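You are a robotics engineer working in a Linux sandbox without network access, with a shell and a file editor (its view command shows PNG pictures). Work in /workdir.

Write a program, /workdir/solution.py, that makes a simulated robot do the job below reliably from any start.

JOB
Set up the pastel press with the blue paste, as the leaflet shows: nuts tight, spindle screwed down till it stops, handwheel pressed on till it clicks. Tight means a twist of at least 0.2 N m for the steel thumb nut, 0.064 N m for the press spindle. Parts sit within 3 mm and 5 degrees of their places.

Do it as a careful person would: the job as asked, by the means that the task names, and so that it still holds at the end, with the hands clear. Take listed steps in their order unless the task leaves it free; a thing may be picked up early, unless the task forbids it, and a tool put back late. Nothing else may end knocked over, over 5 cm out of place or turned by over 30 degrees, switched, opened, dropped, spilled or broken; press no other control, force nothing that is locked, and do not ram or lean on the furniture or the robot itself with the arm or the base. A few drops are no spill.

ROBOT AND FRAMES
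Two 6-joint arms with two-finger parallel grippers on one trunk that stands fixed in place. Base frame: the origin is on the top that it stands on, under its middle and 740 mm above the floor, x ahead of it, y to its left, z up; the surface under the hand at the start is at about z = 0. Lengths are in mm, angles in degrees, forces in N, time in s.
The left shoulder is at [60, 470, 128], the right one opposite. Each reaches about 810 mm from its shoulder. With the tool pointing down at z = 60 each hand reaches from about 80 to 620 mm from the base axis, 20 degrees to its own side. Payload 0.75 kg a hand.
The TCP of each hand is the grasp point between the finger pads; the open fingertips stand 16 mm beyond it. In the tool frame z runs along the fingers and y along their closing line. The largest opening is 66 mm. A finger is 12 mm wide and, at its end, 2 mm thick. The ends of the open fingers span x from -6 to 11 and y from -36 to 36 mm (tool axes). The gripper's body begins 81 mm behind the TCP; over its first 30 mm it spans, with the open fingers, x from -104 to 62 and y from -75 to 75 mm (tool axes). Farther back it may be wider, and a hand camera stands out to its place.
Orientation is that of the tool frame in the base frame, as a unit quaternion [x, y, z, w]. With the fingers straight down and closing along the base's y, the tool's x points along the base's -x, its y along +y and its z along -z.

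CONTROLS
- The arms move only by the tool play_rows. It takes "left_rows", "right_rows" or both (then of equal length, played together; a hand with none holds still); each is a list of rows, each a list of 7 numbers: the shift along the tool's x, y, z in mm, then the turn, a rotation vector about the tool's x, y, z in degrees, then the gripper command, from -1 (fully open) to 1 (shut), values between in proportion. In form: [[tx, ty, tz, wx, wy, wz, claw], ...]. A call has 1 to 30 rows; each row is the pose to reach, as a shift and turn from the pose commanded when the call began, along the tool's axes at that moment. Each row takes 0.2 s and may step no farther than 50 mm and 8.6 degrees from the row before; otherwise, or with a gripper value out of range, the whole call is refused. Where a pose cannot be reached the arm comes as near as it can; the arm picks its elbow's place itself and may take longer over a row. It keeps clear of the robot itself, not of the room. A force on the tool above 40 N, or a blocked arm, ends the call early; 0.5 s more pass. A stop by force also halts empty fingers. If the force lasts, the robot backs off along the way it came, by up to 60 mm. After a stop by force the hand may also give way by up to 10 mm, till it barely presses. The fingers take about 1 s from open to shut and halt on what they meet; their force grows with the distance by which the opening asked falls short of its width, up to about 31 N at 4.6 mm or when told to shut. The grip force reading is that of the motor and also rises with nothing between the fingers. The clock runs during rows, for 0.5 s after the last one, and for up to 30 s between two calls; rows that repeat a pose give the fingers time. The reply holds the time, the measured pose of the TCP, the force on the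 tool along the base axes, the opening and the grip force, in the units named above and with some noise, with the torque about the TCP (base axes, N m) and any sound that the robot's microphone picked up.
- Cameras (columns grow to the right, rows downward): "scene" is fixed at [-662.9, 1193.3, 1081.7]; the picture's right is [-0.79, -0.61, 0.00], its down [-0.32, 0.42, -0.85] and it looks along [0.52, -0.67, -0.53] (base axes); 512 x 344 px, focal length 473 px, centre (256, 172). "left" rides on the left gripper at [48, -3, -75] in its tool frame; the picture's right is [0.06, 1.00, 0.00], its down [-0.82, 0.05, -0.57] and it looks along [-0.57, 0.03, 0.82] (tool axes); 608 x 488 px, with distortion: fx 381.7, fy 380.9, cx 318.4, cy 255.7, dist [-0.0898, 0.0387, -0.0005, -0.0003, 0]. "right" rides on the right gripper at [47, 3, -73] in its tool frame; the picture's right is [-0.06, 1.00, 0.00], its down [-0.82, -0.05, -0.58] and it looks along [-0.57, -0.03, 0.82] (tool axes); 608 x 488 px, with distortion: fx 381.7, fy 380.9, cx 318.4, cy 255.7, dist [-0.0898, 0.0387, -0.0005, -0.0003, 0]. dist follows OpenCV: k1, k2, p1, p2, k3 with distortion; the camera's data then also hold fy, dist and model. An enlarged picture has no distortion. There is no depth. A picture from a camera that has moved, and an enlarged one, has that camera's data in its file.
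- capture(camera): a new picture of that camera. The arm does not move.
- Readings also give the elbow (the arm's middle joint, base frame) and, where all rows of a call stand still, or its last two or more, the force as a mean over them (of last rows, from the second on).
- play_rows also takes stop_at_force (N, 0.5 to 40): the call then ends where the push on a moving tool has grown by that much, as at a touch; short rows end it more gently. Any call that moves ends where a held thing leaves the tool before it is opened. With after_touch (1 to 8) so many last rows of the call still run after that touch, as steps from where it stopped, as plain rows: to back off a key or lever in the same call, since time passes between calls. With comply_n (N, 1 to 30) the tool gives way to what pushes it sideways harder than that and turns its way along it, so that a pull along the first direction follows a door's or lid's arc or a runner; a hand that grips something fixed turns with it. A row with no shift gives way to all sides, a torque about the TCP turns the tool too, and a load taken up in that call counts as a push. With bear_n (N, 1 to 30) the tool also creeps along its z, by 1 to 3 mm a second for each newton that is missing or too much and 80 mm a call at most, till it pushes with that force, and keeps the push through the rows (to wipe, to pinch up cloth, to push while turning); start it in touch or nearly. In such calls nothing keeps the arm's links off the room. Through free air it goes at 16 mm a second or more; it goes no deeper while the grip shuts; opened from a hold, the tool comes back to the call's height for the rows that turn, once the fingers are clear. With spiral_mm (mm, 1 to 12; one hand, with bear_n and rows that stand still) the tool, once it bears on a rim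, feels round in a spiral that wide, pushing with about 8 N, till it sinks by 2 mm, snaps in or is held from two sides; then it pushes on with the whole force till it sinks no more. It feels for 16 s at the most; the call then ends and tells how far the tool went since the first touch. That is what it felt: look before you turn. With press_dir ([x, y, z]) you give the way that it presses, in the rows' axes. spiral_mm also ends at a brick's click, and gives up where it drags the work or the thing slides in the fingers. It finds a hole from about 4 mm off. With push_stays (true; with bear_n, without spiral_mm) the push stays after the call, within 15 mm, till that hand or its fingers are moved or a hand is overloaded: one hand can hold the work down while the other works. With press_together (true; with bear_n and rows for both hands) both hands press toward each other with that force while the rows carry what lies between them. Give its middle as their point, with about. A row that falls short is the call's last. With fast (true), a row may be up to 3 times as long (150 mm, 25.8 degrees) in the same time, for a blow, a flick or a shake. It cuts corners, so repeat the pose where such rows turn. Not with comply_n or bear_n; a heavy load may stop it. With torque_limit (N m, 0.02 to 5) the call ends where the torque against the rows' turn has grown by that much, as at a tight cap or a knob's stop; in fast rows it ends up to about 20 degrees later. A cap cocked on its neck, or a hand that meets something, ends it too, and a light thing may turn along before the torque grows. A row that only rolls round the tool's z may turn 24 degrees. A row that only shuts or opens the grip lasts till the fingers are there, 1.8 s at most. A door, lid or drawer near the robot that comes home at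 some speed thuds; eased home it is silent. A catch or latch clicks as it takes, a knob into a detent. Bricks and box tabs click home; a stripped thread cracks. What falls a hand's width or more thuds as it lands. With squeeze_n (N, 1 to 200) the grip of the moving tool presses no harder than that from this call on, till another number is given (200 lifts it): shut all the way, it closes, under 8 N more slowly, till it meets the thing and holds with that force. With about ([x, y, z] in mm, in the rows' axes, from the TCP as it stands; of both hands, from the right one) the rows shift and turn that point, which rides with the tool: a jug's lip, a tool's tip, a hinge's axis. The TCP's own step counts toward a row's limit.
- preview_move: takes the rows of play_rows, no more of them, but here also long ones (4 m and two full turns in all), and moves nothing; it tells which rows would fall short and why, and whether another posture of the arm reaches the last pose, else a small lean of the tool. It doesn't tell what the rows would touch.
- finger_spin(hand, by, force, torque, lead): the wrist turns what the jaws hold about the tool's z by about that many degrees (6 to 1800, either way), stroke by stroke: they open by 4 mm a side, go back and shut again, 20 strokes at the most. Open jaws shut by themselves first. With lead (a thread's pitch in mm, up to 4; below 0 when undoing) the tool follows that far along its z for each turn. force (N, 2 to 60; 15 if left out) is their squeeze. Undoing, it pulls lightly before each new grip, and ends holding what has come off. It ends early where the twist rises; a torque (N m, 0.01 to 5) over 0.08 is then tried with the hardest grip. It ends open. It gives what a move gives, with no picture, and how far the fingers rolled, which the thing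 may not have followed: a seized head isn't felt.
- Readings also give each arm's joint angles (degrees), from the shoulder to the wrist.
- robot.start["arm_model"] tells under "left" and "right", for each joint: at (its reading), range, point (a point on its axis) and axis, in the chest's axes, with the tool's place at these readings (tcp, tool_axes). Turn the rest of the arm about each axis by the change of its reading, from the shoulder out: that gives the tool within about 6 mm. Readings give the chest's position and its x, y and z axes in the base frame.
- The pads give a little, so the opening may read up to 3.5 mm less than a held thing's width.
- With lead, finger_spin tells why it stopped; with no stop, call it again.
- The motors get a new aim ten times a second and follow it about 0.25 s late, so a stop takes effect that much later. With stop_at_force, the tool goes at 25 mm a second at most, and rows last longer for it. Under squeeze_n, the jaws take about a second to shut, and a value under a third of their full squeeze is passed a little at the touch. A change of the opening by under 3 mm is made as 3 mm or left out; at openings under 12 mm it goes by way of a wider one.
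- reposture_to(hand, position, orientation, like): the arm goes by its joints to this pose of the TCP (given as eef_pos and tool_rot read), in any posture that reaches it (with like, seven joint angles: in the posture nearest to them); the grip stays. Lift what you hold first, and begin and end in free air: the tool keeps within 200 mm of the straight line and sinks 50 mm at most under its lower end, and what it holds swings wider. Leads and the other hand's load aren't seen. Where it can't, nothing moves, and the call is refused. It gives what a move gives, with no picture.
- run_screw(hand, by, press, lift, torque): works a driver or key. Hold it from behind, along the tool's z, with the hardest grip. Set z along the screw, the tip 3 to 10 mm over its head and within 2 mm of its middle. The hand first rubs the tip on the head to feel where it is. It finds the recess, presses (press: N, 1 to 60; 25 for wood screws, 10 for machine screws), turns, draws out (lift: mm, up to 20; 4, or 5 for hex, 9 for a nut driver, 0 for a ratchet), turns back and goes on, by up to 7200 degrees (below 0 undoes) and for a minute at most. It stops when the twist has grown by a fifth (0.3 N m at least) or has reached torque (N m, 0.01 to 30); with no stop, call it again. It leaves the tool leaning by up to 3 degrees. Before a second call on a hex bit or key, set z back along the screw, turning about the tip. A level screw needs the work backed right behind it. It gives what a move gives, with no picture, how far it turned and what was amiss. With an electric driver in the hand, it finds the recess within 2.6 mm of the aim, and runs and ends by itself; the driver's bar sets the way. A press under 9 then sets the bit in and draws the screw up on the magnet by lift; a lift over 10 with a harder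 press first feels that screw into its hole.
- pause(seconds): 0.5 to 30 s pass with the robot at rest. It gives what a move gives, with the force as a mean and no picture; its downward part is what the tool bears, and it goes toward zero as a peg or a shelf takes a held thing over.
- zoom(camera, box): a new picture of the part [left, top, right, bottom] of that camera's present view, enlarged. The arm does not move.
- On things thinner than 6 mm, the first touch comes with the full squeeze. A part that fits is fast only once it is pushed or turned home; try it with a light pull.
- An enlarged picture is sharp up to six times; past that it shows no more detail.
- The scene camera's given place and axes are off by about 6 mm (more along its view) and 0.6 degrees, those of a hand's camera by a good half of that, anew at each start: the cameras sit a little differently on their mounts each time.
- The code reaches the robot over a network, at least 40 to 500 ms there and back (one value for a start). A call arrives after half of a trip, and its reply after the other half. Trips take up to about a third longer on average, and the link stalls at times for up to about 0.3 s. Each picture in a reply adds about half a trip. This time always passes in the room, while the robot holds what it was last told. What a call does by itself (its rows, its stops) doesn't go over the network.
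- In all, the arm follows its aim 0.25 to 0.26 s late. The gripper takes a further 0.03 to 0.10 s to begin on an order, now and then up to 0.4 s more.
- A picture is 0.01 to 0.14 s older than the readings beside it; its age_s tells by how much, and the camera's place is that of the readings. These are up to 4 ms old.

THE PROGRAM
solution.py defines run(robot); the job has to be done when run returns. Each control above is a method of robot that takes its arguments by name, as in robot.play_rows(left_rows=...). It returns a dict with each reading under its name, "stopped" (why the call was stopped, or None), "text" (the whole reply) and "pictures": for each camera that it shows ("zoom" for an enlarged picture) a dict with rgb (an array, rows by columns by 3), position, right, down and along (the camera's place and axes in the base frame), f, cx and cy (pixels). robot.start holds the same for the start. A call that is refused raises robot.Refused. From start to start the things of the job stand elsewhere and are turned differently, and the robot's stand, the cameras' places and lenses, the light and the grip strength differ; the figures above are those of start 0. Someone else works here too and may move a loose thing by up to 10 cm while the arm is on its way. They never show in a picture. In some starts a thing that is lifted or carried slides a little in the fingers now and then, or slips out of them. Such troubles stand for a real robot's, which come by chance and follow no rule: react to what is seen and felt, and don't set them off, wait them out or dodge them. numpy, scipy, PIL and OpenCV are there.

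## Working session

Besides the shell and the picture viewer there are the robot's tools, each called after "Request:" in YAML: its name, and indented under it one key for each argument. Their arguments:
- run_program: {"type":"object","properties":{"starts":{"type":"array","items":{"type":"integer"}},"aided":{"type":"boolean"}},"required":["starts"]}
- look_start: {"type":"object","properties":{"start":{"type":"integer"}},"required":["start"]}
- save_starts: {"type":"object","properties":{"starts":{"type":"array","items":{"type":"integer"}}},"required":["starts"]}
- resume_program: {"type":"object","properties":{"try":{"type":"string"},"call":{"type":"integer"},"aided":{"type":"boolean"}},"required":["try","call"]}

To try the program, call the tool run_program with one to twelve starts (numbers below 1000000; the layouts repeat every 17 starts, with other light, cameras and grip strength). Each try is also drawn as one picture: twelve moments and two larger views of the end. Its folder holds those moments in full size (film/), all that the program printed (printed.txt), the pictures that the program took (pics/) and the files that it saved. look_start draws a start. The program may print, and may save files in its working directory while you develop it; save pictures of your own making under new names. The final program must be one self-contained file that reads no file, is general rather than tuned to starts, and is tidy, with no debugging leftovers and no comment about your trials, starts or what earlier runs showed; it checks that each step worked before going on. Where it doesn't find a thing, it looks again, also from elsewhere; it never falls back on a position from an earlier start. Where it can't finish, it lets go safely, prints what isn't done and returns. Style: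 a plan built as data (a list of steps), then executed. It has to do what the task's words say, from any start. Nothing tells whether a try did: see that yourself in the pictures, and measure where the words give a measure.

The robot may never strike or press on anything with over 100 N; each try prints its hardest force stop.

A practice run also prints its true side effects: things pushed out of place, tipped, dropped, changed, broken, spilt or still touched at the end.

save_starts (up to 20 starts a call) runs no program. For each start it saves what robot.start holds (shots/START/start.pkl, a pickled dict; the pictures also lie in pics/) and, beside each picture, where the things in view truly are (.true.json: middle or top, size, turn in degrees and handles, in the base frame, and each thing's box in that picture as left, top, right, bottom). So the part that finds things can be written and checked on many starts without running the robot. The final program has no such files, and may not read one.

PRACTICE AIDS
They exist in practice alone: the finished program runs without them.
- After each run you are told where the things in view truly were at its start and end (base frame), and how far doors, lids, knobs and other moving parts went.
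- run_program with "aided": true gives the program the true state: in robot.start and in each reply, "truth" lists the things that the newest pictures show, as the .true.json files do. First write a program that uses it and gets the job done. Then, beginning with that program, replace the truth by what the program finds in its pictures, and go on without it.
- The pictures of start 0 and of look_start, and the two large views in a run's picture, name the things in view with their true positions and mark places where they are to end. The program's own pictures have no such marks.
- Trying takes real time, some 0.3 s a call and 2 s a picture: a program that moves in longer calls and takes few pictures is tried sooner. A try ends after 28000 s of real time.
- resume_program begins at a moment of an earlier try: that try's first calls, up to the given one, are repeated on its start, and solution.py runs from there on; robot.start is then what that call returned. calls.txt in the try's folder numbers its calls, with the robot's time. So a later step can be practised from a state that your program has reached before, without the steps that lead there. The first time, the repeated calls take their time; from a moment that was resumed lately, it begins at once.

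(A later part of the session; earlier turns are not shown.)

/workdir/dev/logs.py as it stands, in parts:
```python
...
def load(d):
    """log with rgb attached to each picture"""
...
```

```bash
cd /workdir && cat src/50_arm.py src/55_room.py
```

```text
# ---------------------------------------------------------------- moving an arm

def eased(count):
    """Shares of the way for so many rows, starting and ending gently."""
    speeds = np.minimum(np.minimum(np.arange(count), np.arange(count)[::-1]) + 0.7, 3)
    return np.cumsum(speeds) / speeds.sum()


def row_count(start, end, step, angle=7.5):
    change = untwist(inv(start) @ end)
    return max(norm(change[:3]) / step, norm(change[3:]) / angle)


class Arm:
    """One arm: what it reads, what it was last told, and how to make it truly follow."""
    SAG = vec(0, -0.188, -0.1, -0.5, -0.3, 0)
    FRICTION, LOAD_FRICTION = vec(0.16, 0.58, 0.47, 0.16, 0.22, 0.2), vec(0, 0.08, 0, 0, 0, 0)

    def __init__(self, side, robot, readings):
        self.side, self.robot, self.readings = side, robot, readings
        self.signs = vec(-1, 1, 1, -1, 1, -1) if side == 'left' else np.ones(6)
        self.model = ArmModel(side, np.eye(4))
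        self.command, self.anchored = self.model.read_tool(self.joints), False
        self.model.read_mount = inv(self.command) @ camera_pose(robot.start['pictures'][side])
        self.claw = 1 - 2 * min(self.opening / WIDE_OPEN, 1)
        self.trim = np.zeros(6)
        self.held, self.hold, self.shut_at = None, None, 0.0
        self.clicks, self.mishaps = 0, np.zeros((0, 6))

    def reading(self, name):
        return np.array(self.readings[f'{self.side}_{name}'], float)

    @property
    def joints(self):
        read_tool = pose(Rotation.from_quat(self.reading('tool_rot')).as_matrix(), self.reading('eef_pos'))
        return self.model.sharpened(np.delete(self.reading('joint angles'), 2) * self.signs, read_tool)

    @property
    def tool(self):
        return self.model.tool(self.joints)

    @property
    def opening(self):
        return float(self.reading('width'))

    @property
    def twist(self):
        """The clockwise torque about the upright, from the last joint alone, which has the least friction."""
        along = self.model.read_tool(self.joints)[:3, 2]
        return along @ self.reading('wrist_torque') / self.tool[2, 2]

    def wariness(self, postures):
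        """A cost for postures like those in which something has gone wrong."""
        return 15 * ramp(abs(postures[:, None] - self.mishaps).max(2), 45, 15).sum(1)

    def call(self, control, **arguments):
        try:
            reply = getattr(self.robot, control)(**arguments)
        except self.robot.Refused as refusal:
            raise Trouble(f'the {self.side} arm refuses to move ({refusal})') from refusal
        self.readings.update(reply)
        self.clicks += 'snap' in reply['text']
        if reply.get('stopped') or 'heard' in reply['text']: log('   !', reply.get('stopped'), [l for l in reply['text'].split(chr(10)) if 'heard' in l])  #D
        return reply

    def look(self):
        picture = self.robot.capture(camera=self.side)['pictures'][self.side]
        read_tool = camera_pose(picture) @ inv(self.model.read_mount)
        return View(picture, self.model, self.model.sharpened(self.joints, read_tool, 0.02), self.opening)

    def imagine(self, joints):
        """A view that tells what the lens would take in from a posture."""
        return View(self.robot.start['pictures'][self.side], self.model, joints, WIDE_OPEN)

    def lead(self, joints, sense):
        """How far the motors' aim has to lie beyond the joints when these turn in the given sense."""
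        torques = gravity_torques(joints).reshape(joints.shape)
        return self.trim + self.SAG * torques + (self.FRICTION + self.LOAD_FRICTION * abs(torques)) * sense

    def strain(self):
        """How far the motors' aim lies beyond the joints now."""
        return solve_joints((inv(self.model.shoulder) @ self.command)[None])[0] - self.joints

    def relax(self):
        """Take the lead out of the command, so that the arm does not creep on."""
        self.play([self.model.read_tool(self.joints + self.lead(self.joints, 0))])

    def anchor(self):
        """Tell the arm in absolute terms to stay where it is, so that its command is known exactly."""
        aim = self.joints + self.lead(self.joints, 0)
        command = self.model.read_tool(aim)
        with suppress(Trouble):
            self.call('reposture_to', hand=self.side, position=command[:3, 3].tolist(),
                      orientation=Rotation.from_matrix(command[:3, :3]).as_quat().tolist(),
                      like=np.insert(aim * self.signs, 2, 0).tolist())
            self.command, self.anchored = command, True
        log('   anchored', self.anchored)  #D

    def play(self, commands, angle=8.3, **options):
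        """Command tool poses, a row for each. Tells whether the arm went all the way."""
        poses = [self.command]
        for command in commands:
            count, last = int(row_count(poses[-1], command, 48, angle)) + 1, poses[-1]
            poses += [between(last, command, (k + 1) / count) for k in range(count)]
        for chunk in np.array_split(poses[1:], (len(poses) + 28) // 30):
            rows = [[*untwist(inv(self.command) @ command).round(4).tolist(), float(self.claw)] for command in chunk]
            reply = self.call('play_rows', **{f'{self.side}_rows': rows}, **options)
            if reply['stopped'] or 'out of reach' in reply['text']:
                log('   ! cut short', reply['text'].split(chr(10))[-1][:200])  #D
                self.command, self.anchored = self.model.read_tool(self.joints), False
                self.check_load()
                return False
            self.command = chunk[-1]
            self.check_load()
        return True

    def has_load(self):
        return self.held is not None and self.opening > self.shut_at - 6

    def check_load(self):
        if self.held and not self.has_load():
            raise Trouble(f'the {self.held.kind} has left the fingers')

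    def sweep(self, path, learning=0.7, **options):
        """Follow rows of joint angles, leading each joint by its sag and friction, and learn from how it ends."""
        if not self.anchored:
            self.anchor()
        joints = self.joints
        middle = self.lead(joints, 0)
        runs = [np.clip((self.strain() - middle) / (self.lead(joints, 1) - middle), -1, 1)]
        for step in np.diff(np.vstack([joints, path]), axis=0):
            runs.append(np.clip(np.where(step * runs[-1] < 0, np.clip(runs[-1], -1, 1), runs[-1]) + step / 0.1, -6, 6))
        commands = [self.model.read_tool(aim) for aim in path + self.lead(path, np.clip(runs[1:], -1, 1))]
        if not self.play(commands + commands[-1:], **options):
            return False
        surprise = np.clip(self.strain() - self.lead(self.joints, np.sign(runs[-1])), -0.5, 0.5)
        self.trim += learning * surprise * (abs(runs[-1]) == 6)
        return True

    def line(self, *targets, step=12.0):
        """Move the tool straight to each pose in turn, by about step mm a row, and so that the shoulder keeps up."""
        tools = [self.tool]
        for target in targets:
            start = tools[-1]
            count = max(row_count(start, target, step), np.ptp(self.model.joints_for([start, target])[:, 1]))
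            tools += [between(start, target, share) for share in eased(int(count + 2.5))]
        if not self.sweep(self.model.joints_for(tools[1:])):
            raise Trouble(f'the {self.side} hand was stopped on its way')

    def glide(self, *offsets, step=3.0):
        """Shift the command by each offset in turn. Rows that do not turn are followed most repeatably."""
        commands = [self.command]
        for offset in offsets:
            commands += [shift(*offset * share) @ commands[-1] for share in eased(int(norm(offset) / step + 1.5))]
        return self.play(commands[1:])

    def first_in_reach(self, tools):
        in_reach = joint_room(self.model.joints_for(tools)) > 3
        return tools[np.argmax(in_reach) if in_reach.any() else -1]

    def drawn_back(self, tool, most):
        """A pose as far back along the fingers as the arm can go, up to so many mm."""
        return self.first_in_reach([tool @ shift(0, 0, -back) for back in range(most, 15, -5)])

    def run_up(self, tool, most=30):
        """A pose, up to so many mm higher, from which coming down to the given one takes up the joints' slack."""
        outward, sideways = turn(0, 0, self.model.joints_for(tool)[0])[:3, :2].T
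        return self.first_in_reach([shift(*height * UP + 5 * sideways - inward * outward) @ tool
                                    for height in np.arange(most, 0, -12.5) for inward in (0, 8, 16, 24)])

    def come_down_to(self, tool):
        self.line(self.run_up(tool), tool)

    def settle(self, goal, point, within):
        """Bring a point of the tool within so many mm of a goal, each time coming down in just the same way."""
        run_up = (self.run_up(self.tool) - self.tool)[:3, 3]
        for attempt in range(10):
            miss = goal - apply(self.tool, point)
            log('   settle', -miss)  #D
            if norm(miss[:2]) < within * (1 + 0.2 * attempt) and -6 < miss[2] < 2.5:
                return
            if not self.glide(miss / np.sqrt(1 + 1.5 * attempt) + run_up, -run_up, step=10):
                break
        raise Trouble(f'the {self.side} arm does not come to rest where it should')

    def lower(self, height, force=4.5):
        """Go straight down to a height, or till something bears the tool. Gives what is left of the way."""
        force += max(self.reading('force')[2], 1.5)
        for _ in range(14):
            gap = self.tool[2, 3] - height
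            log('   lower', gap, self.tool[:2, 3], self.reading('force'))  #D
            if gap < 0.9 or self.reading('force')[2] > force or not self.glide(-UP * np.clip(gap, 1.5, 7)):
                break
        return self.tool[2, 3] - height

    def swivel(self, start, pivot, angle, sink, dip=0.0, **options):
        """Turn clockwise about an upright axis while sinking, on the way by a dip more. Tells whether that got done."""
        upright = tilt(start) > 179
        shares = eased(int(abs(angle) / (22 if upright else 7.5) + 2.3))
        stages = list(zip(angle * shares, sink * shares + dip * ramp(shares, 1, 0.7)))
        if upright:
            return self.play([self.command @ flat(0, 0, *stage) for stage in stages], 24, **options)
        return self.sweep(self.model.joints_for([screwed(start, pivot, *stage) for stage in stages]), 0, **options)

    def set_jaws(self, opening):
        """Choose the opening that the jaws take during the next move."""
        self.claw = 1 - 2 * np.clip(opening / WIDE_OPEN, 0, 1)

    def jaws(self, opening, **options):
        self.set_jaws(opening)
        self.play([self.command], **options)

    def close_on(self, thing, width):
        self.jaws(0, squeeze_n=SQUEEZES.get(thing.kind, 200))
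        self.shut_at = self.opening
        if abs(self.opening + 1 - width) > 3:
            raise Trouble(f'the {thing.kind} was not gripped')

    def let_go(self):
        """Open the fingers and draw them back."""
        self.held = None
        self.relax()
        self.jaws(max(self.shut_at + 10, self.opening))
        self.line(self.drawn_back(self.tool, 45), step=8)


def screwed(T, pivot, angle, sink):
    """A pose turned clockwise about the upright through a point, and lowered."""
    return shift(*pivot - sink * UP) @ turn(0, 0, -angle) @ shift(*-pivot) @ T


def turned(start, end):
    """How far a tool has turned clockwise about the upright, up to nearly a whole turn."""
    return (heading(start[:, 1]) - heading(end[:, 1]) + 10) % 360 - 10


def camera_pose(picture):
    axes = np.array([picture[name] for name in ('right', 'down', 'along')], float).T
    return pose(Rotation.from_matrix(axes).as_matrix(), picture['position'])


# ---------------------------------------------------------------- keeping clear

HAND = [Block(-17, 17, -76, 76, -101, -74), Block(-29, 29, -34, 34, -101, -73), Block(-38, 18, -20, 38, -135, -100),
        Block(-114, -60, -23, 23, -140, -96), Block(-60, -38, -14, 14, -125, -100), Block(28, 62, -12, 12, -100, -72),
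        Drum(34, -230, -135)]
FOREARM, UPPER_ARM = Block(-26, 26, -38, 38, -20, 320), Block(-25, 85, -50, 50, 0, 325)
HAND_POINTS = hull(HAND)
FAR, TRAVEL_HEIGHT = 40.0, 88.0
REST = vec(0, -25, 95, 0, 105, 0)


def finger_points(opening):
    return hull([Finger(opening, 1), Finger(opening, -1)])


def lowest(frames, cloud):
    """The height of the lowest point of a cloud that rides with a frame, or with each of many."""
    return (frames[..., 2, :3] @ cloud.T).min(-1) + frames[..., 2, 3]


def distances(things, points):
    """For each point, how far it is from the nearest of the things, up to twice FAR."""
    nearest = np.full(len(points), 2 * FAR)
    for thing in things:
        middles, halves, radii = map(np.array, zip(*(solid.bounds() for solid in thing.solids if solid.z1 > solid.z0)))
        reach = halves + radii[:, None] + 2 * FAR
        x, y, z = thing.pose[:3, :3].T @ (points - thing.at).T
        low, high = (middles - reach).min(0), (middles + reach).max(0)
        near = np.flatnonzero((x > low[0]) & (x < high[0]) & (y > low[1]) & (y < high[1]) & (z < high[2]))
        x, y, z = (abs(axis[near] - middles[:, i, None]) - halves[:, i, None] for i, axis in enumerate((x, y, z)))
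        nearest[near] = np.minimum(nearest[near], corner_distance(corner_distance(x, y) - radii[:, None], z).min(0))
    return nearest


def corner_distance(a, b):
    """The distance from a square corner, given how far a point lies outside each of its two faces."""
    return np.sqrt(np.maximum(a, 0) ** 2 + np.maximum(b, 0) ** 2) + np.minimum(np.maximum(a, b), 0)


class Cloud:
    """Points on a moving body, sorted into cells so that only those near something have to be looked at."""

    def __init__(self, points):
        cells, cell_of = np.unique(np.floor(points / 32), axis=0, return_inverse=True)
        self.points, self.middles, self.cell_of = points, cells * 32 + 16, cell_of.ravel()

    def distances(self, things, frames):
        """For each pose of the body, how far it is from the things, up to FAR."""
        middles = self.middles @ frames[:, :3, :3].transpose(0, 2, 1) + frames[:, None, :3, 3]
        rough = distances(things, middles.reshape(-1, 3)).reshape(middles.shape[:2])
        frame, point = np.nonzero((rough - 28 < np.minimum(rough.min(1, keepdims=True) + 28, FAR))[:, self.cell_of])
        nearest = np.full(len(frames), FAR)
        points = np.einsum('pij,pj->pi', frames[frame, :3, :3], self.points[point]) + frames[frame, :3, 3]
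        if len(points):
            np.minimum.at(nearest, frame, distances(things, points))
        return nearest


def hand_with(points):
    """The hand, with the points of its fingers and of what they hold."""
    return Cloud(np.vstack([HAND_POINTS, points]))


FOREARM_CLOUD, OPEN_HAND = Cloud(FOREARM.hull()), hand_with(finger_points(WIDE_OPEN))


class Room:
    """All that is known to stand in the arms' way, and ways round it."""

    def __init__(self, arms):
        self.arms = arms
        footing = [Drum(102, 0, 22), Drum(68, 0, 90), Drum(110, 90, 190), Block(-210, 0, -50, 50, 0, 50)]
        self.things = [Thing('arm base', shift(*at[:2], 0), 'fixed', footing) for at in SHOULDERS.values()]
        self.things += [Thing('mast foot', np.eye(4), 'fixed', [Drum(52, 0, 32), Drum(42, 0, 85)]),
                        Thing('mast', shift(0, 0, 60) @ turn(0, -18, 0), 'fixed', [Drum(28, 0, 600)])]

    def all(self, kind, state=None):
        return [thing for thing in self.things if thing.kind == kind and state in (None, thing.state)]

    def gap_round(self, thing, ignoring=()):
        """How far a thing stands from all others."""
        others = [other for other in self.things if other.state != 'held' and other not in (thing, *ignoring)]
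        return distances(others, thing.points).min()

    def has_space_for(self, thing):
        return self.gap_round(thing) > -4

    def obstacles(self, arm, ignoring=()):
        things = [thing for thing in self.things if thing.state != 'held' and thing not in ignoring]
        for other in self.arms:
            if other not in (arm, *ignoring):
                frames = other.model.frames(other.joints)[0]
                hand = [Block(-114, 62, -76, 76, -230, -72), Block(-28, 28, -62, 62, -72, 17)]
                things += [Thing('arm', frames[link], 'fixed', solids)
                           for link, solids in ((1, [UPPER_ARM]), (2, [FOREARM]), (5, hand))]
        return things

    def clearance(self, arm, path, hand, ignoring=()):
        """For each posture, how far the forearm and the hand are from all things, and the hand's body from the table."""
        frames, things = arm.model.frames(path), self.obstacles(arm, ignoring)
        return np.min([hand.distances(things, frames[:, 5]), FOREARM_CLOUD.distances(things, frames[:, 2]),
                       lowest(frames[:, 5], HAND_POINTS)], 0)

    def route(self, arm, goal, margin):
        """Postures through which an arm can swing to a goal, keeping the margin wherever its two ends allow."""
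        points = finger_points(max(arm.opening, (1 - arm.claw) * WIDE_OPEN / 2))
        hand = hand_with(np.vstack([points, apply(arm.hold, hull(arm.held.solids))]) if arm.held else points)
        floor = TRAVEL_HEIGHT - margin

        def room_at(postures):
            tools = arm.model.frames(postures)[:, 5]
            return tools[:, :3, 3], np.c_[self.clearance(arm, postures, hand), lowest(tools, hand.points) - floor]

        def shortfall(postures):
            places, room = room_at(postures)
            wanted = (end_room + 0.2 * norm(places[:, None] - end_places, axis=2, keepdims=True)).min(1)
            return np.maximum(np.minimum(wanted, margin) - 1 - room, 0).max(1)

        ends = np.array([arm.joints, goal])
        end_places, end_room = room_at(ends)
        stops = waypoints(arm, ends)
        stops = np.vstack([ends, stops[shortfall(stops) < 4]])
        places = link_frames(stops)[:, 5, :3, 3]
        costs = 3 + norm(places[:, None] - places, axis=2) / 40 + norm(stops[:, None] - stops, axis=2) / 30
        known = np.zeros(costs.shape, bool)
        while True:
            lengths, previous = dijkstra(costs * np.where(known, 1, 1 + known.sum() / 40), indices=1,
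                                         return_predecessors=True)
            if np.isinf(lengths[0]) or known.sum() > 800:
                raise Trouble(f'there is no clear way for the {arm.side} arm')
            path = [0]
            while path[-1] != 1:
                path.append(previous[path[-1]])
            legs = [leg for leg in zip(path, path[1:]) if not known[leg]]
            if not legs:
                log('route', path, known.sum() // 2, sum(costs[leg] for leg in zip(path, path[1:])), places[path, 2] + 128, end_room[:, 0])  #D
                return stops[path]
            for a, b in legs:
                lack = shortfall(np.linspace(stops[a], stops[b], 3 + int(swing_rows(stops[a], stops[b]) * 2.5))).max()
                costs[a, b] = costs[b, a] = costs[a, b] + (2 * lack if lack < min(12, end_room[:, 0].min() + 3) else np.inf)
                known[a, b] = known[b, a] = True

    def travel(self, arm, goal, margin=28.0):
        """Swing an arm to a posture, round all that is in the way; more gently with a load."""
        stops = self.route(arm, goal, margin)
        path = [start + share * (end - start) for start, end in zip(stops, stops[1:])
                for share in eased(int(swing_rows(start, end) * (1.4 if arm.held else 1) + 3))]
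        if not arm.sweep(np.array(path + [goal])):
            raise Trouble(f'the {arm.side} arm was stopped on its way')

    def park(self, but=None):
        for arm in self.arms:
            if arm is not but and abs(arm.joints - REST).max() > 8:
                self.travel(arm, REST)


def waypoints(arm, ends):
    """Postures with the tool beside and above where it is at the two ends of a route, and some high up."""
    sideways = [np.zeros(3)] + [turn(0, 0, yaw)[:3, 0] * far for yaw in range(0, 360, 45) for far in (80, 170)]
    shifts = np.array([shift(*offset + height * UP) for offset in sideways for height in (10, 50, 110, 180, 270)])
    high = [vec(waist, -15, 85, 0, 105, roll) for waist in np.linspace(*ends[:, 0], 3)
            for roll in np.clip(np.linspace(*ends[:, 5], 3), -140, 140)]
    stops = np.vstack([arm.model.joints_for(shifts @ arm.model.tool(end)) for end in ends] + high)
    return stops[joint_room(stops) > 1]


def swing_rows(start, end):
    """How many rows at full speed a swing between two postures takes."""
    tools = link_frames(np.linspace(start, end, 5))[:, 5]
    cosines = ((tools[1:, :3, :3] * tools[:-1, :3, :3]).sum((1, 2)) - 1) / 2
    angle = np.degrees(np.arccos(min(cosines.min() + 1e-9, 1)))
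    return max(norm(np.diff(tools[:, :3, 3], axis=0), axis=1).max() / 11, angle / 1.95, abs(end - start)[1] / 2.8)
```

```bash
cd /workdir && cat src/65_plan.py src/70_reach.py; cat dev/devrun.py dev/hooks.py dev/rec.py dev/droprun.py; cat tools/dev.sh tools/final.sh tools/build.sh
```

```text
# ---------------------------------------------------------------- the plan

# seat: the pose in which the part ends, in the press's frame; onto: the thing that centres it there. Counted from
# the seat, the hand leads the part from entry to release. actions: the methods of Fitter that do the step.
Step = namedtuple('Step', 'title kind onto seat entry release actions', defaults=[(0, 0, 0), ('deliver',)])
PLAN = [
    Step('slide the catch tray under the bridge', 'tray', 'press', shift(-25.5, 0, 8),
         entry=(-78, 0, 4), release=(-46, 0, 0), actions=('deliver', 'slide_home')),
    Step('set the die in the bridge', 'die', 'press', shift(0, 0, 38), entry=(0, 0, 12)),
    Step('set the barrel on the die', 'barrel', 'die', shift(0, 0, 58), entry=(0, 0, 12)),
    Step('put the blue paste in the barrel', 'slug', 'barrel', shift(0, 0, 70), entry=(0, 0, 58), release=(0, 0, 33)),
    Step('set the piston on the paste', 'piston', 'barrel', shift(0, 0, 116), entry=(0, 0, 12)),
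    Step('set the yoke on the posts', 'yoke', 'press', flat(0, 0, 90, SHOULDER_Z), entry=(0, 0, 28)),
    Step('tighten the right thumb nut', 'nut', 'press', shift(0, -POST_Y, 170),
         entry=(0, 0, 14), release=(0, 0, 7.7), actions=('deliver', 'screw_down')),
    Step('tighten the left thumb nut', 'nut', 'press', shift(0, POST_Y, 170),
         entry=(0, 0, 14), release=(0, 0, 7.7), actions=('deliver', 'screw_down')),
    Step('screw the spindle down till it stops', 'spindle', 'yoke', shift(0, 0, 149),
         entry=(0, 0, 29), release=(0, 0, 10.5), actions=('deliver', 'screw_down')),
    Step('press the handwheel on till it clicks', 'handwheel', 'spindle', shift(0, 0, 210),
         entry=(0, 0, 12), release=(0, 0, 1.5), actions=('deliver', 'press_home')),
]

# How high above its foot the fingertips hold each part, and the squeeze in N of those that are soft.
TIPS = {'tray': 3, 'die': 22.5, 'barrel': 48, 'slug': 32, 'piston': 20, 'yoke': 3, 'nut': 5, 'spindle': 45,
        'handwheel': 3.5}
SQUEEZES = {'slug': 6}

# tight: the least twist in N m. The spindle's is above the 0.064 that is asked, since it has to reach its stop too.
Thread = namedtuple('Thread', 'pitch tight')
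THREADS = {'nut': Thread(1.25, 0.2), 'spindle': Thread(1.75, 0.14)}


# ---------------------------------------------------------------- choosing hand and grip

PAD, FINGERTIP = vec(1, 0, 10), vec(3.7, 0, 16.3)
LEANS = (0, 10, -10, 20, -20, 32, -32, 45, -45, 58, -58)
Way = namedtuple('Way', 'cost place', defaults=(np.inf, None))
Move = namedtuple('Move', 'cost arm hold start end', defaults=(np.inf, None, None, None, None))
Stroke = namedtuple('Stroke', 'cost arm grasp angle', defaults=(np.inf, None, None, 0))


def leaning(lean):
    """The pose of a tool that leans about its closing line, with its pads round the origin."""
    return turn(0, lean, 0) @ DOWN @ shift(*-PAD)


def holds(kind, along=0.0):
    """The ways to hold a part for fitting, so far along it, each as a cost and the part's pose in the tool's frame."""
    tools = [shift(along, 0, 0) @ leaning(lean) for lean in LEANS]
    return [(abs(lean) / 2, inv(raised(tool, TIPS[kind] - lowest(tool, finger_points(0)))))
            for lean, tool in zip(LEANS, tools)]


def rim_holds(thing):
    """The ways to hold a fallen part by its widest piece, in the same form."""
    axis = heading(thing.pose[:, 2 if thing.is_round else 0])
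    tools = [shift(*thing.middle) @ turn(0, 0, axis + half) @ leaning(lean)
             for half in (0, 180) for lean in (0, 25, -25, 42, -42, 52, -52)]
    floor = thing.points[:, 2].min() + 2.5
    return [(0, inv(raised(tool, max(floor - lowest(tool, finger_points(0)), 0))) @ thing.pose) for tool in tools]


def grip_width(thing, hold):
    """How wide a thing is between the pads."""
    tips = lowest(inv(hold), finger_points(0))
    return np.ptp(apply(hold, hull([solid for solid in thing.solids if solid.z1 > tips] or thing.solids))[:, 1])


def approach_opening(thing, hold):
    return min(max(grip_width(thing, hold) + 16, np.ptp(apply(hold, hull(thing.solids))[:, 1]) + 8), WIDE_OPEN)


def alike(thing, place):
    """All the poses in which a thing fills the same space as at the given one."""
    return np.array([place @ turn(0, 0, yaw) for yaw in range(0, 360, 12 if thing.is_round else 180)])


def rocked(thing, place, angle):
    """The pose of a long thing that is tipped about one of its long lower edges."""
    edge = shift(0, -np.sign(angle) * thing.solids[0].bounds()[1][1], 0)
    return place @ edge @ turn(angle, 0, 0) @ inv(edge)


class Planner:
    """Chooses the hand, the hold and the turn of a part with which both ends of a move are within easy reach."""

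    def __init__(self, room):
        self.room = room

    def easiest(self, arm, thing, places, paths, fingers, extra_costs=0):
        """The best of several poses of a thing, given for each the poses that the tool has to pass."""
        joints = arm.model.joints_for(np.stack(paths, 1))
        slack = joint_room(joints).min(1)
        costs = (40 * ramp(slack, 16, 0) ** 2 + 30 * ramp(joints[:, 0, 2], 50, 28) + arm.wariness(joints[:, 0])
                 + abs(joints[:, 0, 3:] - (0, 75, 0)) @ (0.04, 0.04, 0.01) + extra_costs)
        costs[(slack < 2) | (np.ptp(joints, axis=1).max(1) > 70)] = np.inf
        costs[(lowest(paths[0], fingers) < 1.5) | (lowest(paths[0], HAND_POINTS) < 4)] = np.inf
        best, hand = Way(), hand_with(fingers)
        for index in np.argsort(costs):
            if costs[index] >= best.cost:
                break
            gap = self.room.clearance(arm, joints[index], hand, (thing, *self.room.arms)).min()
            cost = costs[index] + 70 * ramp(gap, 18, 0) ** 2
            if gap > 2 and cost < best.cost:
                best = Way(cost, places[index])
        return best

    def from_above(self, arm, thing, hold, places, extra_costs):
        """The best of several poses of a thing to come down to, and to rise from."""
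        paths = [raised(places @ inv(hold), up) @ shift(0, 0, -back)
                 for up, back in ((0, 0), (20, 0), (50, 0), (25, 45), (0, 90))]
        return self.easiest(arm, thing, places, paths, finger_points(approach_opening(thing, hold)), extra_costs)

    def on_table(self, arm, thing, hold, place, rocks=(0,)):
        """The easiest way to take a thing from a place, or to leave it there; the jaws may rock it by some angles."""
        places = np.vstack([alike(thing, rocked(thing, place, angle)) for angle in rocks])
        slope = abs((places @ inv(hold))[:, 2, 1])
        return self.from_above(arm, thing, hold, places, np.where(slope < 0.4, 280 * slope, np.inf))

    def on_spot(self, arm, thing, hold, spot):
        """The easiest way to leave a thing on a free spot: upright, or else so nearly that it rights itself."""
        axis = np.cross(UP, hold[2, :3])
        angles = (0, 20, 35, 50, 60, 68, 80) if norm(axis) > 0.3 else (0,)
        tilted = np.array([resting(thing.kind, 0, 0, turn(*angle * axis / max(norm(axis), 0.3))).pose for angle in angles])
        tools = tilted @ inv(hold)
        falls = np.maximum(2.5 - lowest(tools, finger_points(approach_opening(thing, hold))),
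                           9 - lowest(tools, HAND_POINTS)).clip(min=0)
        costs = np.where(falls < 15, np.add(angles, 3 * falls), np.inf)
        places = [flat(*spot, yaw, fall) @ place for place, fall in zip(tilted, falls) for yaw in range(0, 360, 15)]
        return self.from_above(arm, thing, hold, np.array(places), costs.repeat(24))

    def on_press(self, arm, thing, hold, step):
        """The easiest way to lead a part to its seat."""
        press = self.room.all('press')[0].pose
        places = alike(thing, press @ step.seat)
        paths = [shift(*press[:3, :3] @ offset) @ places @ inv(hold)
                 for offset in (step.release, np.add(step.release, step.entry) / 2, step.entry + 20 * UP)]
        fingers = finger_points(grip_width(thing, hold) + 9)
        return self.easiest(arm, thing, places, paths + [paths[0] @ shift(0, 0, -35)], fingers[fingers[:, 2] < 5])

    def best_move(self, thing, choice, finish):
        """The best move of a thing, with a choice of holds, to where finish(arm, thing, hold) finds a way."""
        best, rocks = Move(), (0,) if thing.is_round or tilt(thing.pose) > 3 else (0, 6, -6, 12, -12, 20, -20)
        for cost, hold in choice:
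            for arm in self.room.arms:
                end = finish(arm, thing, hold) if cost < best.cost else Way()
                begin = self.on_table(arm, thing, hold, thing.pose, rocks) if cost + end.cost < best.cost else Way()
                if cost + begin.cost + end.cost < best.cost:
                    best = Move(cost + begin.cost + end.cost, arm, hold, begin.place, end.place)
        return best

    def free_spots(self, thing):
        """Spots on the table with room for a thing, first those between it and the press."""
        press = self.room.all('press')[0]
        space = [Drum(norm(thing.points - thing.middle, axis=1).max(), 0, 40)]
        grid = [vec(x, y) for x in range(100, 520, 45) for y in range(-360, 361, 45)]
        for spot in sorted(grid, key=lambda spot: norm(spot - thing.at[:2]) + norm(spot - press.at[:2])):
            if self.room.gap_round(Thing('space', shift(*spot, 0), 'loose', space), (thing,)) > 25:
                yield spot

    def aside(self, thing, first_move, finish):
        """The move, as first_move finds it for a way to end, that brings a thing to where it can be finished from."""
        moves = []
        for spot in self.free_spots(thing):
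            move = first_move(partial(self.on_spot, spot=spot))
            if move.arm:
                then = self.best_move(standing(thing.kind, *spot, heading(move.end[:, 0])), holds(thing.kind), finish)
                moves += [move._replace(cost=move.cost + then.cost)] * bool(then.arm)
            if len(moves) == 4:
                break
        return min(moves, key=lambda move: move.cost, default=Move())

    def best_stroke(self, thing, step):
        """The arm, first grasp and angle of the strokes that screw a part down soonest."""
        best = Stroke()
        for cost, hold in holds(thing.kind):
            if cost >= best.cost:
                break
            fingers = finger_points(approach_opening(thing, hold))
            hand = hand_with(fingers[fingers[:, 2] < 5])
            grasps = np.array([turn(0, 0, -yaw) @ inv(hold) for yaw in range(0, 720, 10)])
            for arm in self.room.arms:
                low, high = (arm.model.joints_for(raised(thing.pose, up) @ grasps)
                             for up in (step.seat[2, 3] - thing.at[2], 22))
                free = (joint_room(low) > 8) & (joint_room(high) > 3)
                free[free] = self.room.clearance(arm, low[free], hand, (thing, *self.room.arms)) > 5
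                length, wary = 0, cost + arm.wariness(low).max() / 3
                for i in range(1, len(grasps)):
                    length = length + 1 if free[i - 1:i + 1].all() and abs(low[i] - low[i - 1]).max() < 25 else 0
                    if length >= 5 and wary + 400 / length < best.cost:
                        best = Stroke(wary + 400 / length, arm, grasps[i - length], 10 * length)
        return best

    def best_push(self, thing):
        """The arm and grasp with which the shut fingers bear most squarely on top of a part."""
        moves = []
        for lean in LEANS[:7]:
            hold = inv(shift(0, 0, np.ptp(thing.points[:, 2])) @ turn(0, lean, 0) @ DOWN @ shift(*-FINGERTIP))
            places = alike(thing, thing.pose)
            for arm in self.room.arms:
                way = self.easiest(arm, thing, places, [raised(places, up) @ inv(hold) for up in (0, 30)],
                                   finger_points(0))
                moves.append(Move(abs(lean) + way.cost + norm(arm.tool[:3, 3] - thing.at) / 60, arm, hold, way.place))
        return min(moves, key=lambda move: move.cost)


import sys; sys.path[:0]=['/workdir/dev','/workdir/tools']
from prog import *
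import prog, hooks, traceback, shutil
from hooks import log, checkpoint
from rec import Rec
def full(robot,upto=99,before=None):
    shutil.copy('/workdir/dev/prog.py','prog_used.txt')
    r=Rec(robot); hooks.S.update(rec=r,on=True)
    try:
        if r.start['clock']>1:
            f=hooks.restore(r)
            for a in f.arms: a.anchored=False
        else:
            f=Fitter(r); f.next=0
            f.eyes.survey(['holder']+[s.kind for s in PLAN]); checkpoint(f,'survey')
        if before: before(f)
        while f.next<min(upto,len(PLAN)):
            f.carry_out(PLAN[f.next]); f.next+=1; checkpoint(f,'done %d %s'%(f.next,PLAN[f.next-1].kind))
        f.room.park(); log('FINISHED',f.arms[0].readings['clock'])
    except Exception: log('FAILED',traceback.format_exc())
    finally: r.save()
"""development hooks: logging, overlays, checkpoints"""
import numpy as np, cv2, pickle, os, glob, io, time
np.set_printoptions(precision=2,suppress=True,linewidth=220)
S=dict(rec=None,base=0,on=False,fitter=None)
def ncall(): return S['base']+S['rec'].n if S['rec'] else 0
KIND={'catch tray':'tray','brass die':'die','steel barrel':'barrel','blue paste slug':'slug','white piston':'piston','red yoke':'yoke','steel thumb nut':'nut','press spindle':'spindle','black handwheel':'handwheel','press leaflet':'leaflet'}
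def log(*a):
    if a and a[0] is None:
        import prog
        th,press=a[1:]; T=[t for t in (S['rec'] and S['rec'].truth or []) if KIND.get(t['name'])==th.kind]
        if not T: return
        true=np.array([round((press.at[0]-10)/50)*50+10,round(press.at[1]/50)*50,0])
        h=prog.hull(th.solids); P=prog.shift(*true)@prog.inv(press.pose)@th.pose; mid=prog.apply(P,(0,0,h[:,2].max()/2))
        t=min(T,key=lambda t:np.linalg.norm(mid-t['centre']))
        a=('   TRUTH',th.kind,'true-believed',t['centre']-mid,'at',t['centre']-true,'yaw',t['yaw'],'tilt',t['tilt'],'believed tilt',prog.tilt(P))
    if S['on']:
        with open('log.txt','a') as f: print('[%d]'%ncall(),*[round(float(x),2) if isinstance(x,(float,np.floating)) else x for x in a],file=f)
    elif os.environ.get('V'): print(*[round(float(x),2) if isinstance(x,(float,np.floating)) else x for x in a])
def show(view,solids,place,c=(0,255,0)):
    if not S['on']: return
    import prog
    os.makedirs('ov',exist_ok=True)
    if not hasattr(view,'n'): view.n=ncall()
    f='ov/%04d.png'%view.n
    im=cv2.imread(f) if os.path.exists(f) else view.rgb[:,:,::-1].copy()
    _,px,_=view.outline(solids,place,[(view.fingers,prog.inv(view.model.mount))])
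    for u in px[::2]: cv2.circle(im,tuple(np.round(u*8).astype(int)),3,c,-1,cv2.LINE_AA,3)
    cv2.imwrite(f,im)
class P(pickle.Pickler):
    def persistent_id(s,o): return 'robot' if o is S['rec'] and o is not None else None
def loadck(f,robot=None):
    u=pickle.Unpickler(open(f,'rb')); u.persistent_load=lambda i:robot
    return u.load()
def checkpoint(fitter,name,pause=True):
    if not S['on']: return
    if pause: fitter.arms[0].call('pause',seconds=0.5)
    r=fitter.arms[0].readings; os.makedirs('ck',exist_ok=True)
    with open('ck/%04d_%s.pkl'%(ncall(),'_'.join('%.1f'%x for x in [r['clock'],*r['left_eef_pos'],*r['right_eef_pos']])),'wb') as f: P(f).dump(fitter)
    log('CHECKPOINT',name,r['clock'])
def restore(rec):
    r=rec.start; key=np.array([r['clock'],*r['left_eef_pos'],*r['right_eef_pos']])
    def d(f): return np.linalg.norm((np.array(os.path.basename(f)[:-4].split('_')[1:],float)-key)*[2,1,1,1,1,1,1])
    f=min(sorted(glob.glob('/workdir/runs/*/ck/*.pkl'),reverse=True),key=d,default=None)
    if f is None or d(f)>15: return None
    S['base']=int(os.path.basename(f)[:4]); log('restored',f,d(f))
    fit=loadck(f,rec); fit.arms[0].readings.update(r)
    import prog
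    for t in fit.room.things:
        if t.kind in prog.SHAPES: t.solids=prog.SHAPES[t.kind]
    return fit
import pickle
class Rec:
    """robot stand-in that logs every call"""
    cap=760
    def __init__(s,robot):
        s.robot=robot; s.log=[]; s.start=robot.start; s.Refused=robot.Refused; s.keep('start',{},robot.start); s.n=0; s.truth=robot.start.get('truth')
    def keep(s,name,kw,r):
        d={k:v for k,v in r.items() if k!='pictures'}
        d['pictures']={c:{a:b for a,b in p.items() if a!='rgb'} for c,p in r.get('pictures',{}).items()}
        s.log.append((name,kw,d))
    def __getattr__(s,name):
        if name.startswith('__'): raise AttributeError(name)
        def f(**kw):
            s.n+=1
            if s.n>s.cap: raise RuntimeError('call cap')
            r=getattr(s.robot,name)(**kw); s.keep(name,kw,r)
            if 'truth' in r: s.truth=r['truth']
            return r
        return f
    def save(s): pickle.dump(s.log,open('log.pkl','wb'))
import sys; sys.path[:0]=['/workdir/dev','/workdir/tools']
from prog import *
import hooks, pickle
from hooks import log, checkpoint, KIND
from devrun import full
def drop(f,arm,rng,most=70):
    """carry the held part over a free place, tilt it and open the fingers while moving"""
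    th=arm.held
    for _ in range(400):
        spot=th.at*(1,1,0)+np.r_[rng.uniform(-90,90,2),0]
        if not(60<spot[0]<520 and abs(spot[1])<480) or f.room.gap_round(Thing('s',shift(*spot),'loose',[Drum(40,0,40)]))<20: continue
        t0=arm.tool; tool=pose(t0[:3,:3],spot+(0,0,rng.uniform(110,160)+30*(not th.is_round)))@turn(rng.uniform(-most,most)*0.7,rng.uniform(-most,most),0)
        end=shift(*rng.uniform(-15,15,2),0)@tool
        j=arm.model.joints_for([tool,end])
        if joint_room(j).min()>5 and f.room.clearance(arm,j,OPEN_HAND).min()>30 and abs(j[0]-j[1]).max()<15: break
    f.room.travel(arm,j[0])
    arm.held=None; arm.set_jaws(66); arm.line(end,step=6); arm.call('pause',seconds=2)
    th.pose=arm.tool@arm.hold
    f.eyes.lose(th)
    return th
def collect(f):
    rec=hooks.S['rec']; rng=np.random.default_rng(int(abs(rec.start['left_eef_pos'][0])*10)); out=[]
    for th in [t for t in f.room.things if t.kind in TIPS]:
        try:
            move=f.planner.best_move(th,holds(th.kind),lambda *_:Way(0))
            f.pick_up(move,th); drop(f,move.arm,rng)
        except Trouble as t:
            log('TROUBLE',t); f.part=None; f.back_off(PLAN[0])
            if th.state!='lost': 
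                for a in f.arms:
                    if a.held: a.held=None; a.jaws(66); f.eyes.lose(th)
                if th.state!='lost': continue
        try:
            near=f.eyes.last_seen[th.kind]; e=dict(kind=th.kind,near=near,wide=[],close=[],things=[(t.kind,t.pose.copy(),t.state,t.solids) for t in f.room.things]); T=None
            for _ in range(3):
                f.eyes.look_at(near,330); e['wide'].append(rec.n)
                c=[t for t in rec.truth if KIND.get(t['name'])==th.kind and not any(norm(o.at[:2]-t['centre'][:2])<8 for o in f.room.things)]
                T=min(c,key=lambda t:norm(t['centre']-near)) if c else T
            if T is None: log('GONE',th.kind); continue
            ghost=standing(th.kind,*T['centre'][:2],T['yaw']+90*(th.kind=='tray')); ghost.pose=raised(ghost.pose,T['centre'][2]-ghost.middle[2]); views=[]
            for _ in range(3): views=f.eyes.look_round(ghost,views); e['close'].append(rec.n)
            e['truth']=T; out.append(e); log('FELL',th.kind,T['centre'],'tilt',T['tilt'],'yaw',T['yaw'],'far',norm((T['centre']-near)[:2]))
            f.room.things.append(Thing('fallen',flat(*T['centre'][:2],T['yaw']+90*(th.kind=='tray')),'loose',[Drum(30,0,T['foot_top_z'][1])] if th.is_round else th.solids))
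            pickle.dump(out,open('fallen.pkl','wb'))
        except Trouble as t: log('TROUBLE',t)
    checkpoint(f,'collected')
#!/bin/sh
cd /workdir && sh tools/build.sh && cp tmp/sol_dev.py solution.py && cat solution.py
#!/bin/sh
cd /workdir && sh tools/build.sh && python3 - <<'P'
import re
s=''.join(l for l in open('dev/prog.py') if not l.rstrip().endswith('#D'))
open('solution.py','w').write(s)
P
python3 -c "import sys; sys.path.insert(0,'/workdir'); import solution; print('ok', len(open('/workdir/solution.py').read().splitlines()))"
#!/bin/sh
cd /workdir && cat src/*.py | python3 -c "import sys; print(sys.stdin.read().rstrip())" > dev/prog.py && python3 -c "import sys; sys.path.insert(0,'/workdir/dev'); import prog"
```

```bash
cd /workdir && ls runs | tail -40; ls shots | head -30; python3 - <<'P'
import json,glob
for f in sorted(glob.glob('shots/3/pics/*.true.json'))[:3]:
    d=json.load(open(f)); print(f)
    for t in (d if isinstance(d,list) else d.get('things',d)): print('  ',{k:v for k,v in t.items() if k in('name','centre','size','yaw')})
P
cat dev/fallen.py dev/idtest.py dev/corpus.py; cat tmp/sol_dev.py
```

```text
028_start12
028_start2
028_start3
028_start4
028_start5
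028_start6
028_start7
028_start8
028_start9
029_start1
029_start11
029_start14
030_start19
030_start21
030_start22
030_start23
031_start13
031_start15
031_start16
031_start17
031_start20
031_start23
031_start27
031_start29
031_start6
031_start7
031_start8
031_start9
032_start0
032_start1
032_start10
032_start12
032_start13
032_start14
032_start16
032_start2
032_start3
032_start4
032_start5
032_start9
0
1
10
11
12
13
14
15
16
2
3
4
5
6
7
8
9
shots/3/pics/000_left.true.json
   {'name': 'catch tray', 'centre': [137.0, 252.0, 8.0], 'size': [51.0, 110.0, 16.0], 'yaw': -53.0}
   {'name': 'brass die', 'centre': [189.0, 129.0, 16.0], 'size': [50.0, 50.0, 32.0], 'yaw': 46.0}
   {'name': 'steel barrel', 'centre': [287.0, 160.0, 35.0], 'size': [50.0, 50.0, 70.0], 'yaw': -122.0}
   {'name': 'blue paste slug', 'centre': [409.0, 13.0, 23.0], 'size': [38.0, 38.0, 46.0], 'yaw': 131.0}
   {'name': 'white piston', 'centre': [403.0, 175.0, 16.0], 'size': [39.0, 39.0, 32.0], 'yaw': 123.0}
   {'name': 'red yoke', 'centre': [546.0, -236.0, 11.0], 'size': [150.0, 34.0, 22.0], 'yaw': 61.0}
   {'name': 'steel thumb nut', 'centre': [422.0, -103.0, 8.0], 'size': [27.0, 27.0, 15.0], 'yaw': 39.0}
   {'name': 'steel thumb nut', 'centre': [351.0, -339.0, 8.0], 'size': [27.0, 27.0, 15.0], 'yaw': 120.0}
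   {'name': 'press spindle', 'centre': [240.0, -235.0, 37.0], 'size': [28.0, 28.0, 73.0], 'yaw': 68.0}
   {'name': 'press leaflet', 'centre': [604.0, 204.0, 133.0], 'size': [420.0, 193.0, 265.0], 'yaw': -93.0}
shots/3/pics/000_right.true.json
   {'name': 'catch tray', 'centre': [137.0, 252.0, 8.0], 'size': [51.0, 110.0, 16.0], 'yaw': -53.0}
   {'name': 'brass die', 'centre': [189.0, 129.0, 16.0], 'size': [50.0, 50.0, 32.0], 'yaw': 46.0}
   {'name': 'steel barrel', 'centre': [287.0, 160.0, 35.0], 'size': [50.0, 50.0, 70.0], 'yaw': -122.0}
   {'name': 'blue paste slug', 'centre': [409.0, 13.0, 23.0], 'size': [38.0, 38.0, 46.0], 'yaw': 131.0}
   {'name': 'white piston', 'centre': [403.0, 175.0, 16.0], 'size': [39.0, 39.0, 32.0], 'yaw': 123.0}
   {'name': 'red yoke', 'centre': [546.0, -236.0, 11.0], 'size': [150.0, 34.0, 22.0], 'yaw': 61.0}
   {'name': 'steel thumb nut', 'centre': [422.0, -103.0, 8.0], 'size': [27.0, 27.0, 15.0], 'yaw': 39.0}
   {'name': 'steel thumb nut', 'centre': [351.0, -339.0, 8.0], 'size': [27.0, 27.0, 15.0], 'yaw': 120.0}
   {'name': 'press spindle', 'centre': [240.0, -235.0, 37.0], 'size': [28.0, 28.0, 73.0], 'yaw': 68.0}
   {'name': 'press leaflet', 'centre': [604.0, 204.0, 133.0], 'size': [420.0, 193.0, 265.0], 'yaw': -93.0}
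shots/3/pics/000_scene.true.json
   {'name': 'catch tray', 'centre': [137.0, 252.0, 8.0], 'size': [51.0, 110.0, 16.0], 'yaw': -53.0}
   {'name': 'brass die', 'centre': [189.0, 129.0, 16.0], 'size': [50.0, 50.0, 32.0], 'yaw': 46.0}
   {'name': 'steel barrel', 'centre': [287.0, 160.0, 35.0], 'size': [50.0, 50.0, 70.0], 'yaw': -122.0}
   {'name': 'blue paste slug', 'centre': [409.0, 13.0, 23.0], 'size': [38.0, 38.0, 46.0], 'yaw': 131.0}
   {'name': 'white piston', 'centre': [403.0, 175.0, 16.0], 'size': [39.0, 39.0, 32.0], 'yaw': 123.0}
   {'name': 'red yoke', 'centre': [546.0, -236.0, 11.0], 'size': [150.0, 34.0, 22.0], 'yaw': 61.0}
   {'name': 'steel thumb nut', 'centre': [422.0, -103.0, 8.0], 'size': [27.0, 27.0, 15.0], 'yaw': 39.0}
   {'name': 'steel thumb nut', 'centre': [351.0, -339.0, 8.0], 'size': [27.0, 27.0, 15.0], 'yaw': 120.0}
   {'name': 'press spindle', 'centre': [240.0, -235.0, 37.0], 'size': [28.0, 28.0, 73.0], 'yaw': 68.0}
   {'name': 'press leaflet', 'centre': [604.0, 204.0, 133.0], 'size': [420.0, 193.0, 265.0], 'yaw': -93.0}
from corpus import *
def examples(kinds=None,runs=None):
    for d in sorted(glob.glob('/workdir/runs/032_start*/fallen.pkl')):
        run=d.split('/')[-2]
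        if runs and run[9:] not in runs: continue
        f,views=views_of(run); by={v.call:v for v in views}
        for e in pickle.load(open(d,'rb')):
            if kinds and e['kind'] not in kinds: continue
            f.room.things=[Thing(k,p,s,[] if k in SHAPES else so) for k,p,s,so in e['things']]
            e['wide']=[by[n] for n in e['wide'] if n in by]; e['close']=[by[n] for n in e['close'] if n in by]; e['run']=run[9:]
            yield f,e
if __name__=='__main__':
    ims=[]
    for f,e in examples(sys.argv[1].split(',')):
        T=e['truth']
        if T['tilt']<5: continue
        for v in e['close'][:int(sys.argv[2])]:
            c=apply(inv(v.camera),T['centre']); r=norm(np.ptp(hull(SHAPES[e['kind']]),axis=0))/2*381/c[2]
            im=draw(v,[],94/r,(v.project(c),r)); cv2.putText(im,'%s %d'%(e['run'],T['tilt']),(2,12),0,0.45,(0,0,255)); ims.append(im)
    sheet(ims[:64],8)
from fallen import *
from multiprocessing import Pool
import time
def one(run):
    out=[]; rng=np.random.default_rng(1)
    for f,e in examples(KINDS,[run]):
        T=e['truth']; kind=e['kind']; t0=time.time()
        c=np.array(T['centre'])+turn(0,0,rng.uniform(0,360))[:3,0]*6
        th=standing(kind,*c[:2],T['yaw']+90*(kind=='tray')+rng.uniform(-5,5))
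        P=ways_to_lie(th); sp=vec(5,5,1,2,2,7 if th.is_round else 4); views=e['close'][:int(sys.argv[2])]
        if kind=='spindle': P=[shift(*(p[:2,2]*17),0)@p for p in P]
        groups={}
        for p in P: groups.setdefault(round(tilt(p)),[]).append(p)
        fits={k:f.eyes.identify(th,g,sp,views) for k,g in groups.items()}
        ev=lambda fit:(fit.score-.35)*fit.count**.5
        k=max(fits,key=lambda k:ev(fits[k])); fit=fits[k]; mid=apply(fit.pose,(0,0,hull(th.solids)[:,2].max()/2))
        out.append('%9s %2s true %3d got %3d %s err %4.1f  %s  %.0fs'%(kind,run,T['tilt'],tilt(fit.pose),'  ' if abs(tilt(fit.pose)-T['tilt'])<8 else 'XX',norm(mid-T['centre']),' '.join('%d:%.2f/%d'%(k,x.score,x.count) for k,x in fits.items()),time.time()-t0))
    return out
KINDS=sys.argv[1].split(',') if sys.argv[1]!='all' else None
if __name__=='__main__':
    cv2.setNumThreads(1)
    with Pool(2) as p: print('\n'.join(sorted(sum(p.map(one,[d.split('start')[1].split('/')[0] for d in glob.glob('/workdir/runs/032_*/fallen.pkl')],1),[]))))
"""views of aided runs with the true poses of things (in the program's frame)"""
import sys; sys.path[:0]=['/workdir/dev','/workdir/tools']
import numpy as np, cv2, pickle, glob, os, hooks
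from prog import *
from hooks import KIND
np.set_printoptions(precision=2,suppress=True,linewidth=220)
class LazyView(View):
    @property
    def rgb(s):
        if CACHE.get('f')!=s.file: CACHE.update(f=s.file,rgb=cv2.imread(s.file)[:,:,::-1].copy())
        return CACHE['rgb']
    @rgb.setter
    def rgb(s,v): pass
CACHE={}
def views_of(run,ck=-1):
    d='/workdir/runs/'+run; L=pickle.load(open(d+'/log.pkl','rb'))
    f=hooks.loadck(sorted(glob.glob(d+'/ck/*.pkl'))[ck]); press=f.eyes.press; press.solids=SHAPES['press']
    W=press.pose@inv(shift(round((press.at[0]-10)/50)*50+10,round(press.at[1]/50)*50,0))
    files=[x for x in sorted(glob.glob(d+'/pics/*.png'),key=lambda f:int(os.path.basename(f).split('_')[0])) if not os.path.basename(x).startswith('000_')]
    out=[]; k=0; R=f.arms[0].readings
    for i,(n,kw,r) in enumerate(L):
        pics=r['pictures']
        if n=='capture' and kw['camera']!='scene':
            arm=f.arms[kw['camera']=='right']; p=dict(pics[kw['camera']],rgb=None)
            v=LazyView(p,arm.model,arm.model.sharpened(arm.joints,camera_pose(p)@inv(arm.model.read_mount),0.02),arm.opening)
            v.file,v.call,v.run,v.arm=files[k],i,run,arm
            v.things=[press,Thing('holder',press.pose@shift(-25,-220,0))]
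            for t in r.get('truth',[]):
                kind=KIND.get(t['name'])
                if kind and kind!='leaflet':
                    z=t['foot_top_z'][0]; z=177.7 if kind=='nut' and z==178 else 159.5 if kind=='spindle' and z in(159,160) else z
                    th=Thing(kind,W@flat(*t['centre'][:2],t['yaw']+90*(kind=='tray'),z)); th.tilt=t['tilt']; th.t=t
                    th.held=arm.reading('finger_force')>4 and norm(apply(v.tool,PAD)-t['centre'])<32 and abs(arm.opening-grip_width(th,holds(kind)[0][1]))<4
                    v.things.append(th)
            out.append(v)
        if i: k+=len(pics)
        R.update(r)
    return f,out
def draw(view,items,scale=1.0,crop=None):
    im=cv2.resize(view.rgb[:,:,::-1],None,fx=scale,fy=scale,interpolation=cv2.INTER_CUBIC).copy()
    for solids,place,c in items:
        _,px,_=view.outline(solids,place,[(view.fingers,inv(view.model.mount))])
        for u in px: cv2.circle(im,tuple(np.round(((u+.5)*scale-.5)*8).astype(int)),int(4*max(1,scale/2)),c,-1,cv2.LINE_AA,3)
    if crop is not None:
        (x,y),h=crop; im=cv2.getRectSubPix(im,(int(2*h*scale),int(2*h*scale)),(float(x*scale),float(y*scale)))
    return im
def sheet(ims,cols,out='/workdir/tmp/a.png'):
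    h=max(i.shape[0] for i in ims); w=max(i.shape[1] for i in ims); M=np.zeros((-(-len(ims)//cols)*h,cols*w,3),np.uint8)
    for k,i in enumerate(ims): M[k//cols*h:k//cols*h+i.shape[0],k%cols*w:k%cols*w+i.shape[1]]=i
    cv2.imwrite(out,M)
import sys; sys.path.insert(0,'/workdir/dev')
from devrun import full
def run(robot): full(robot)
```

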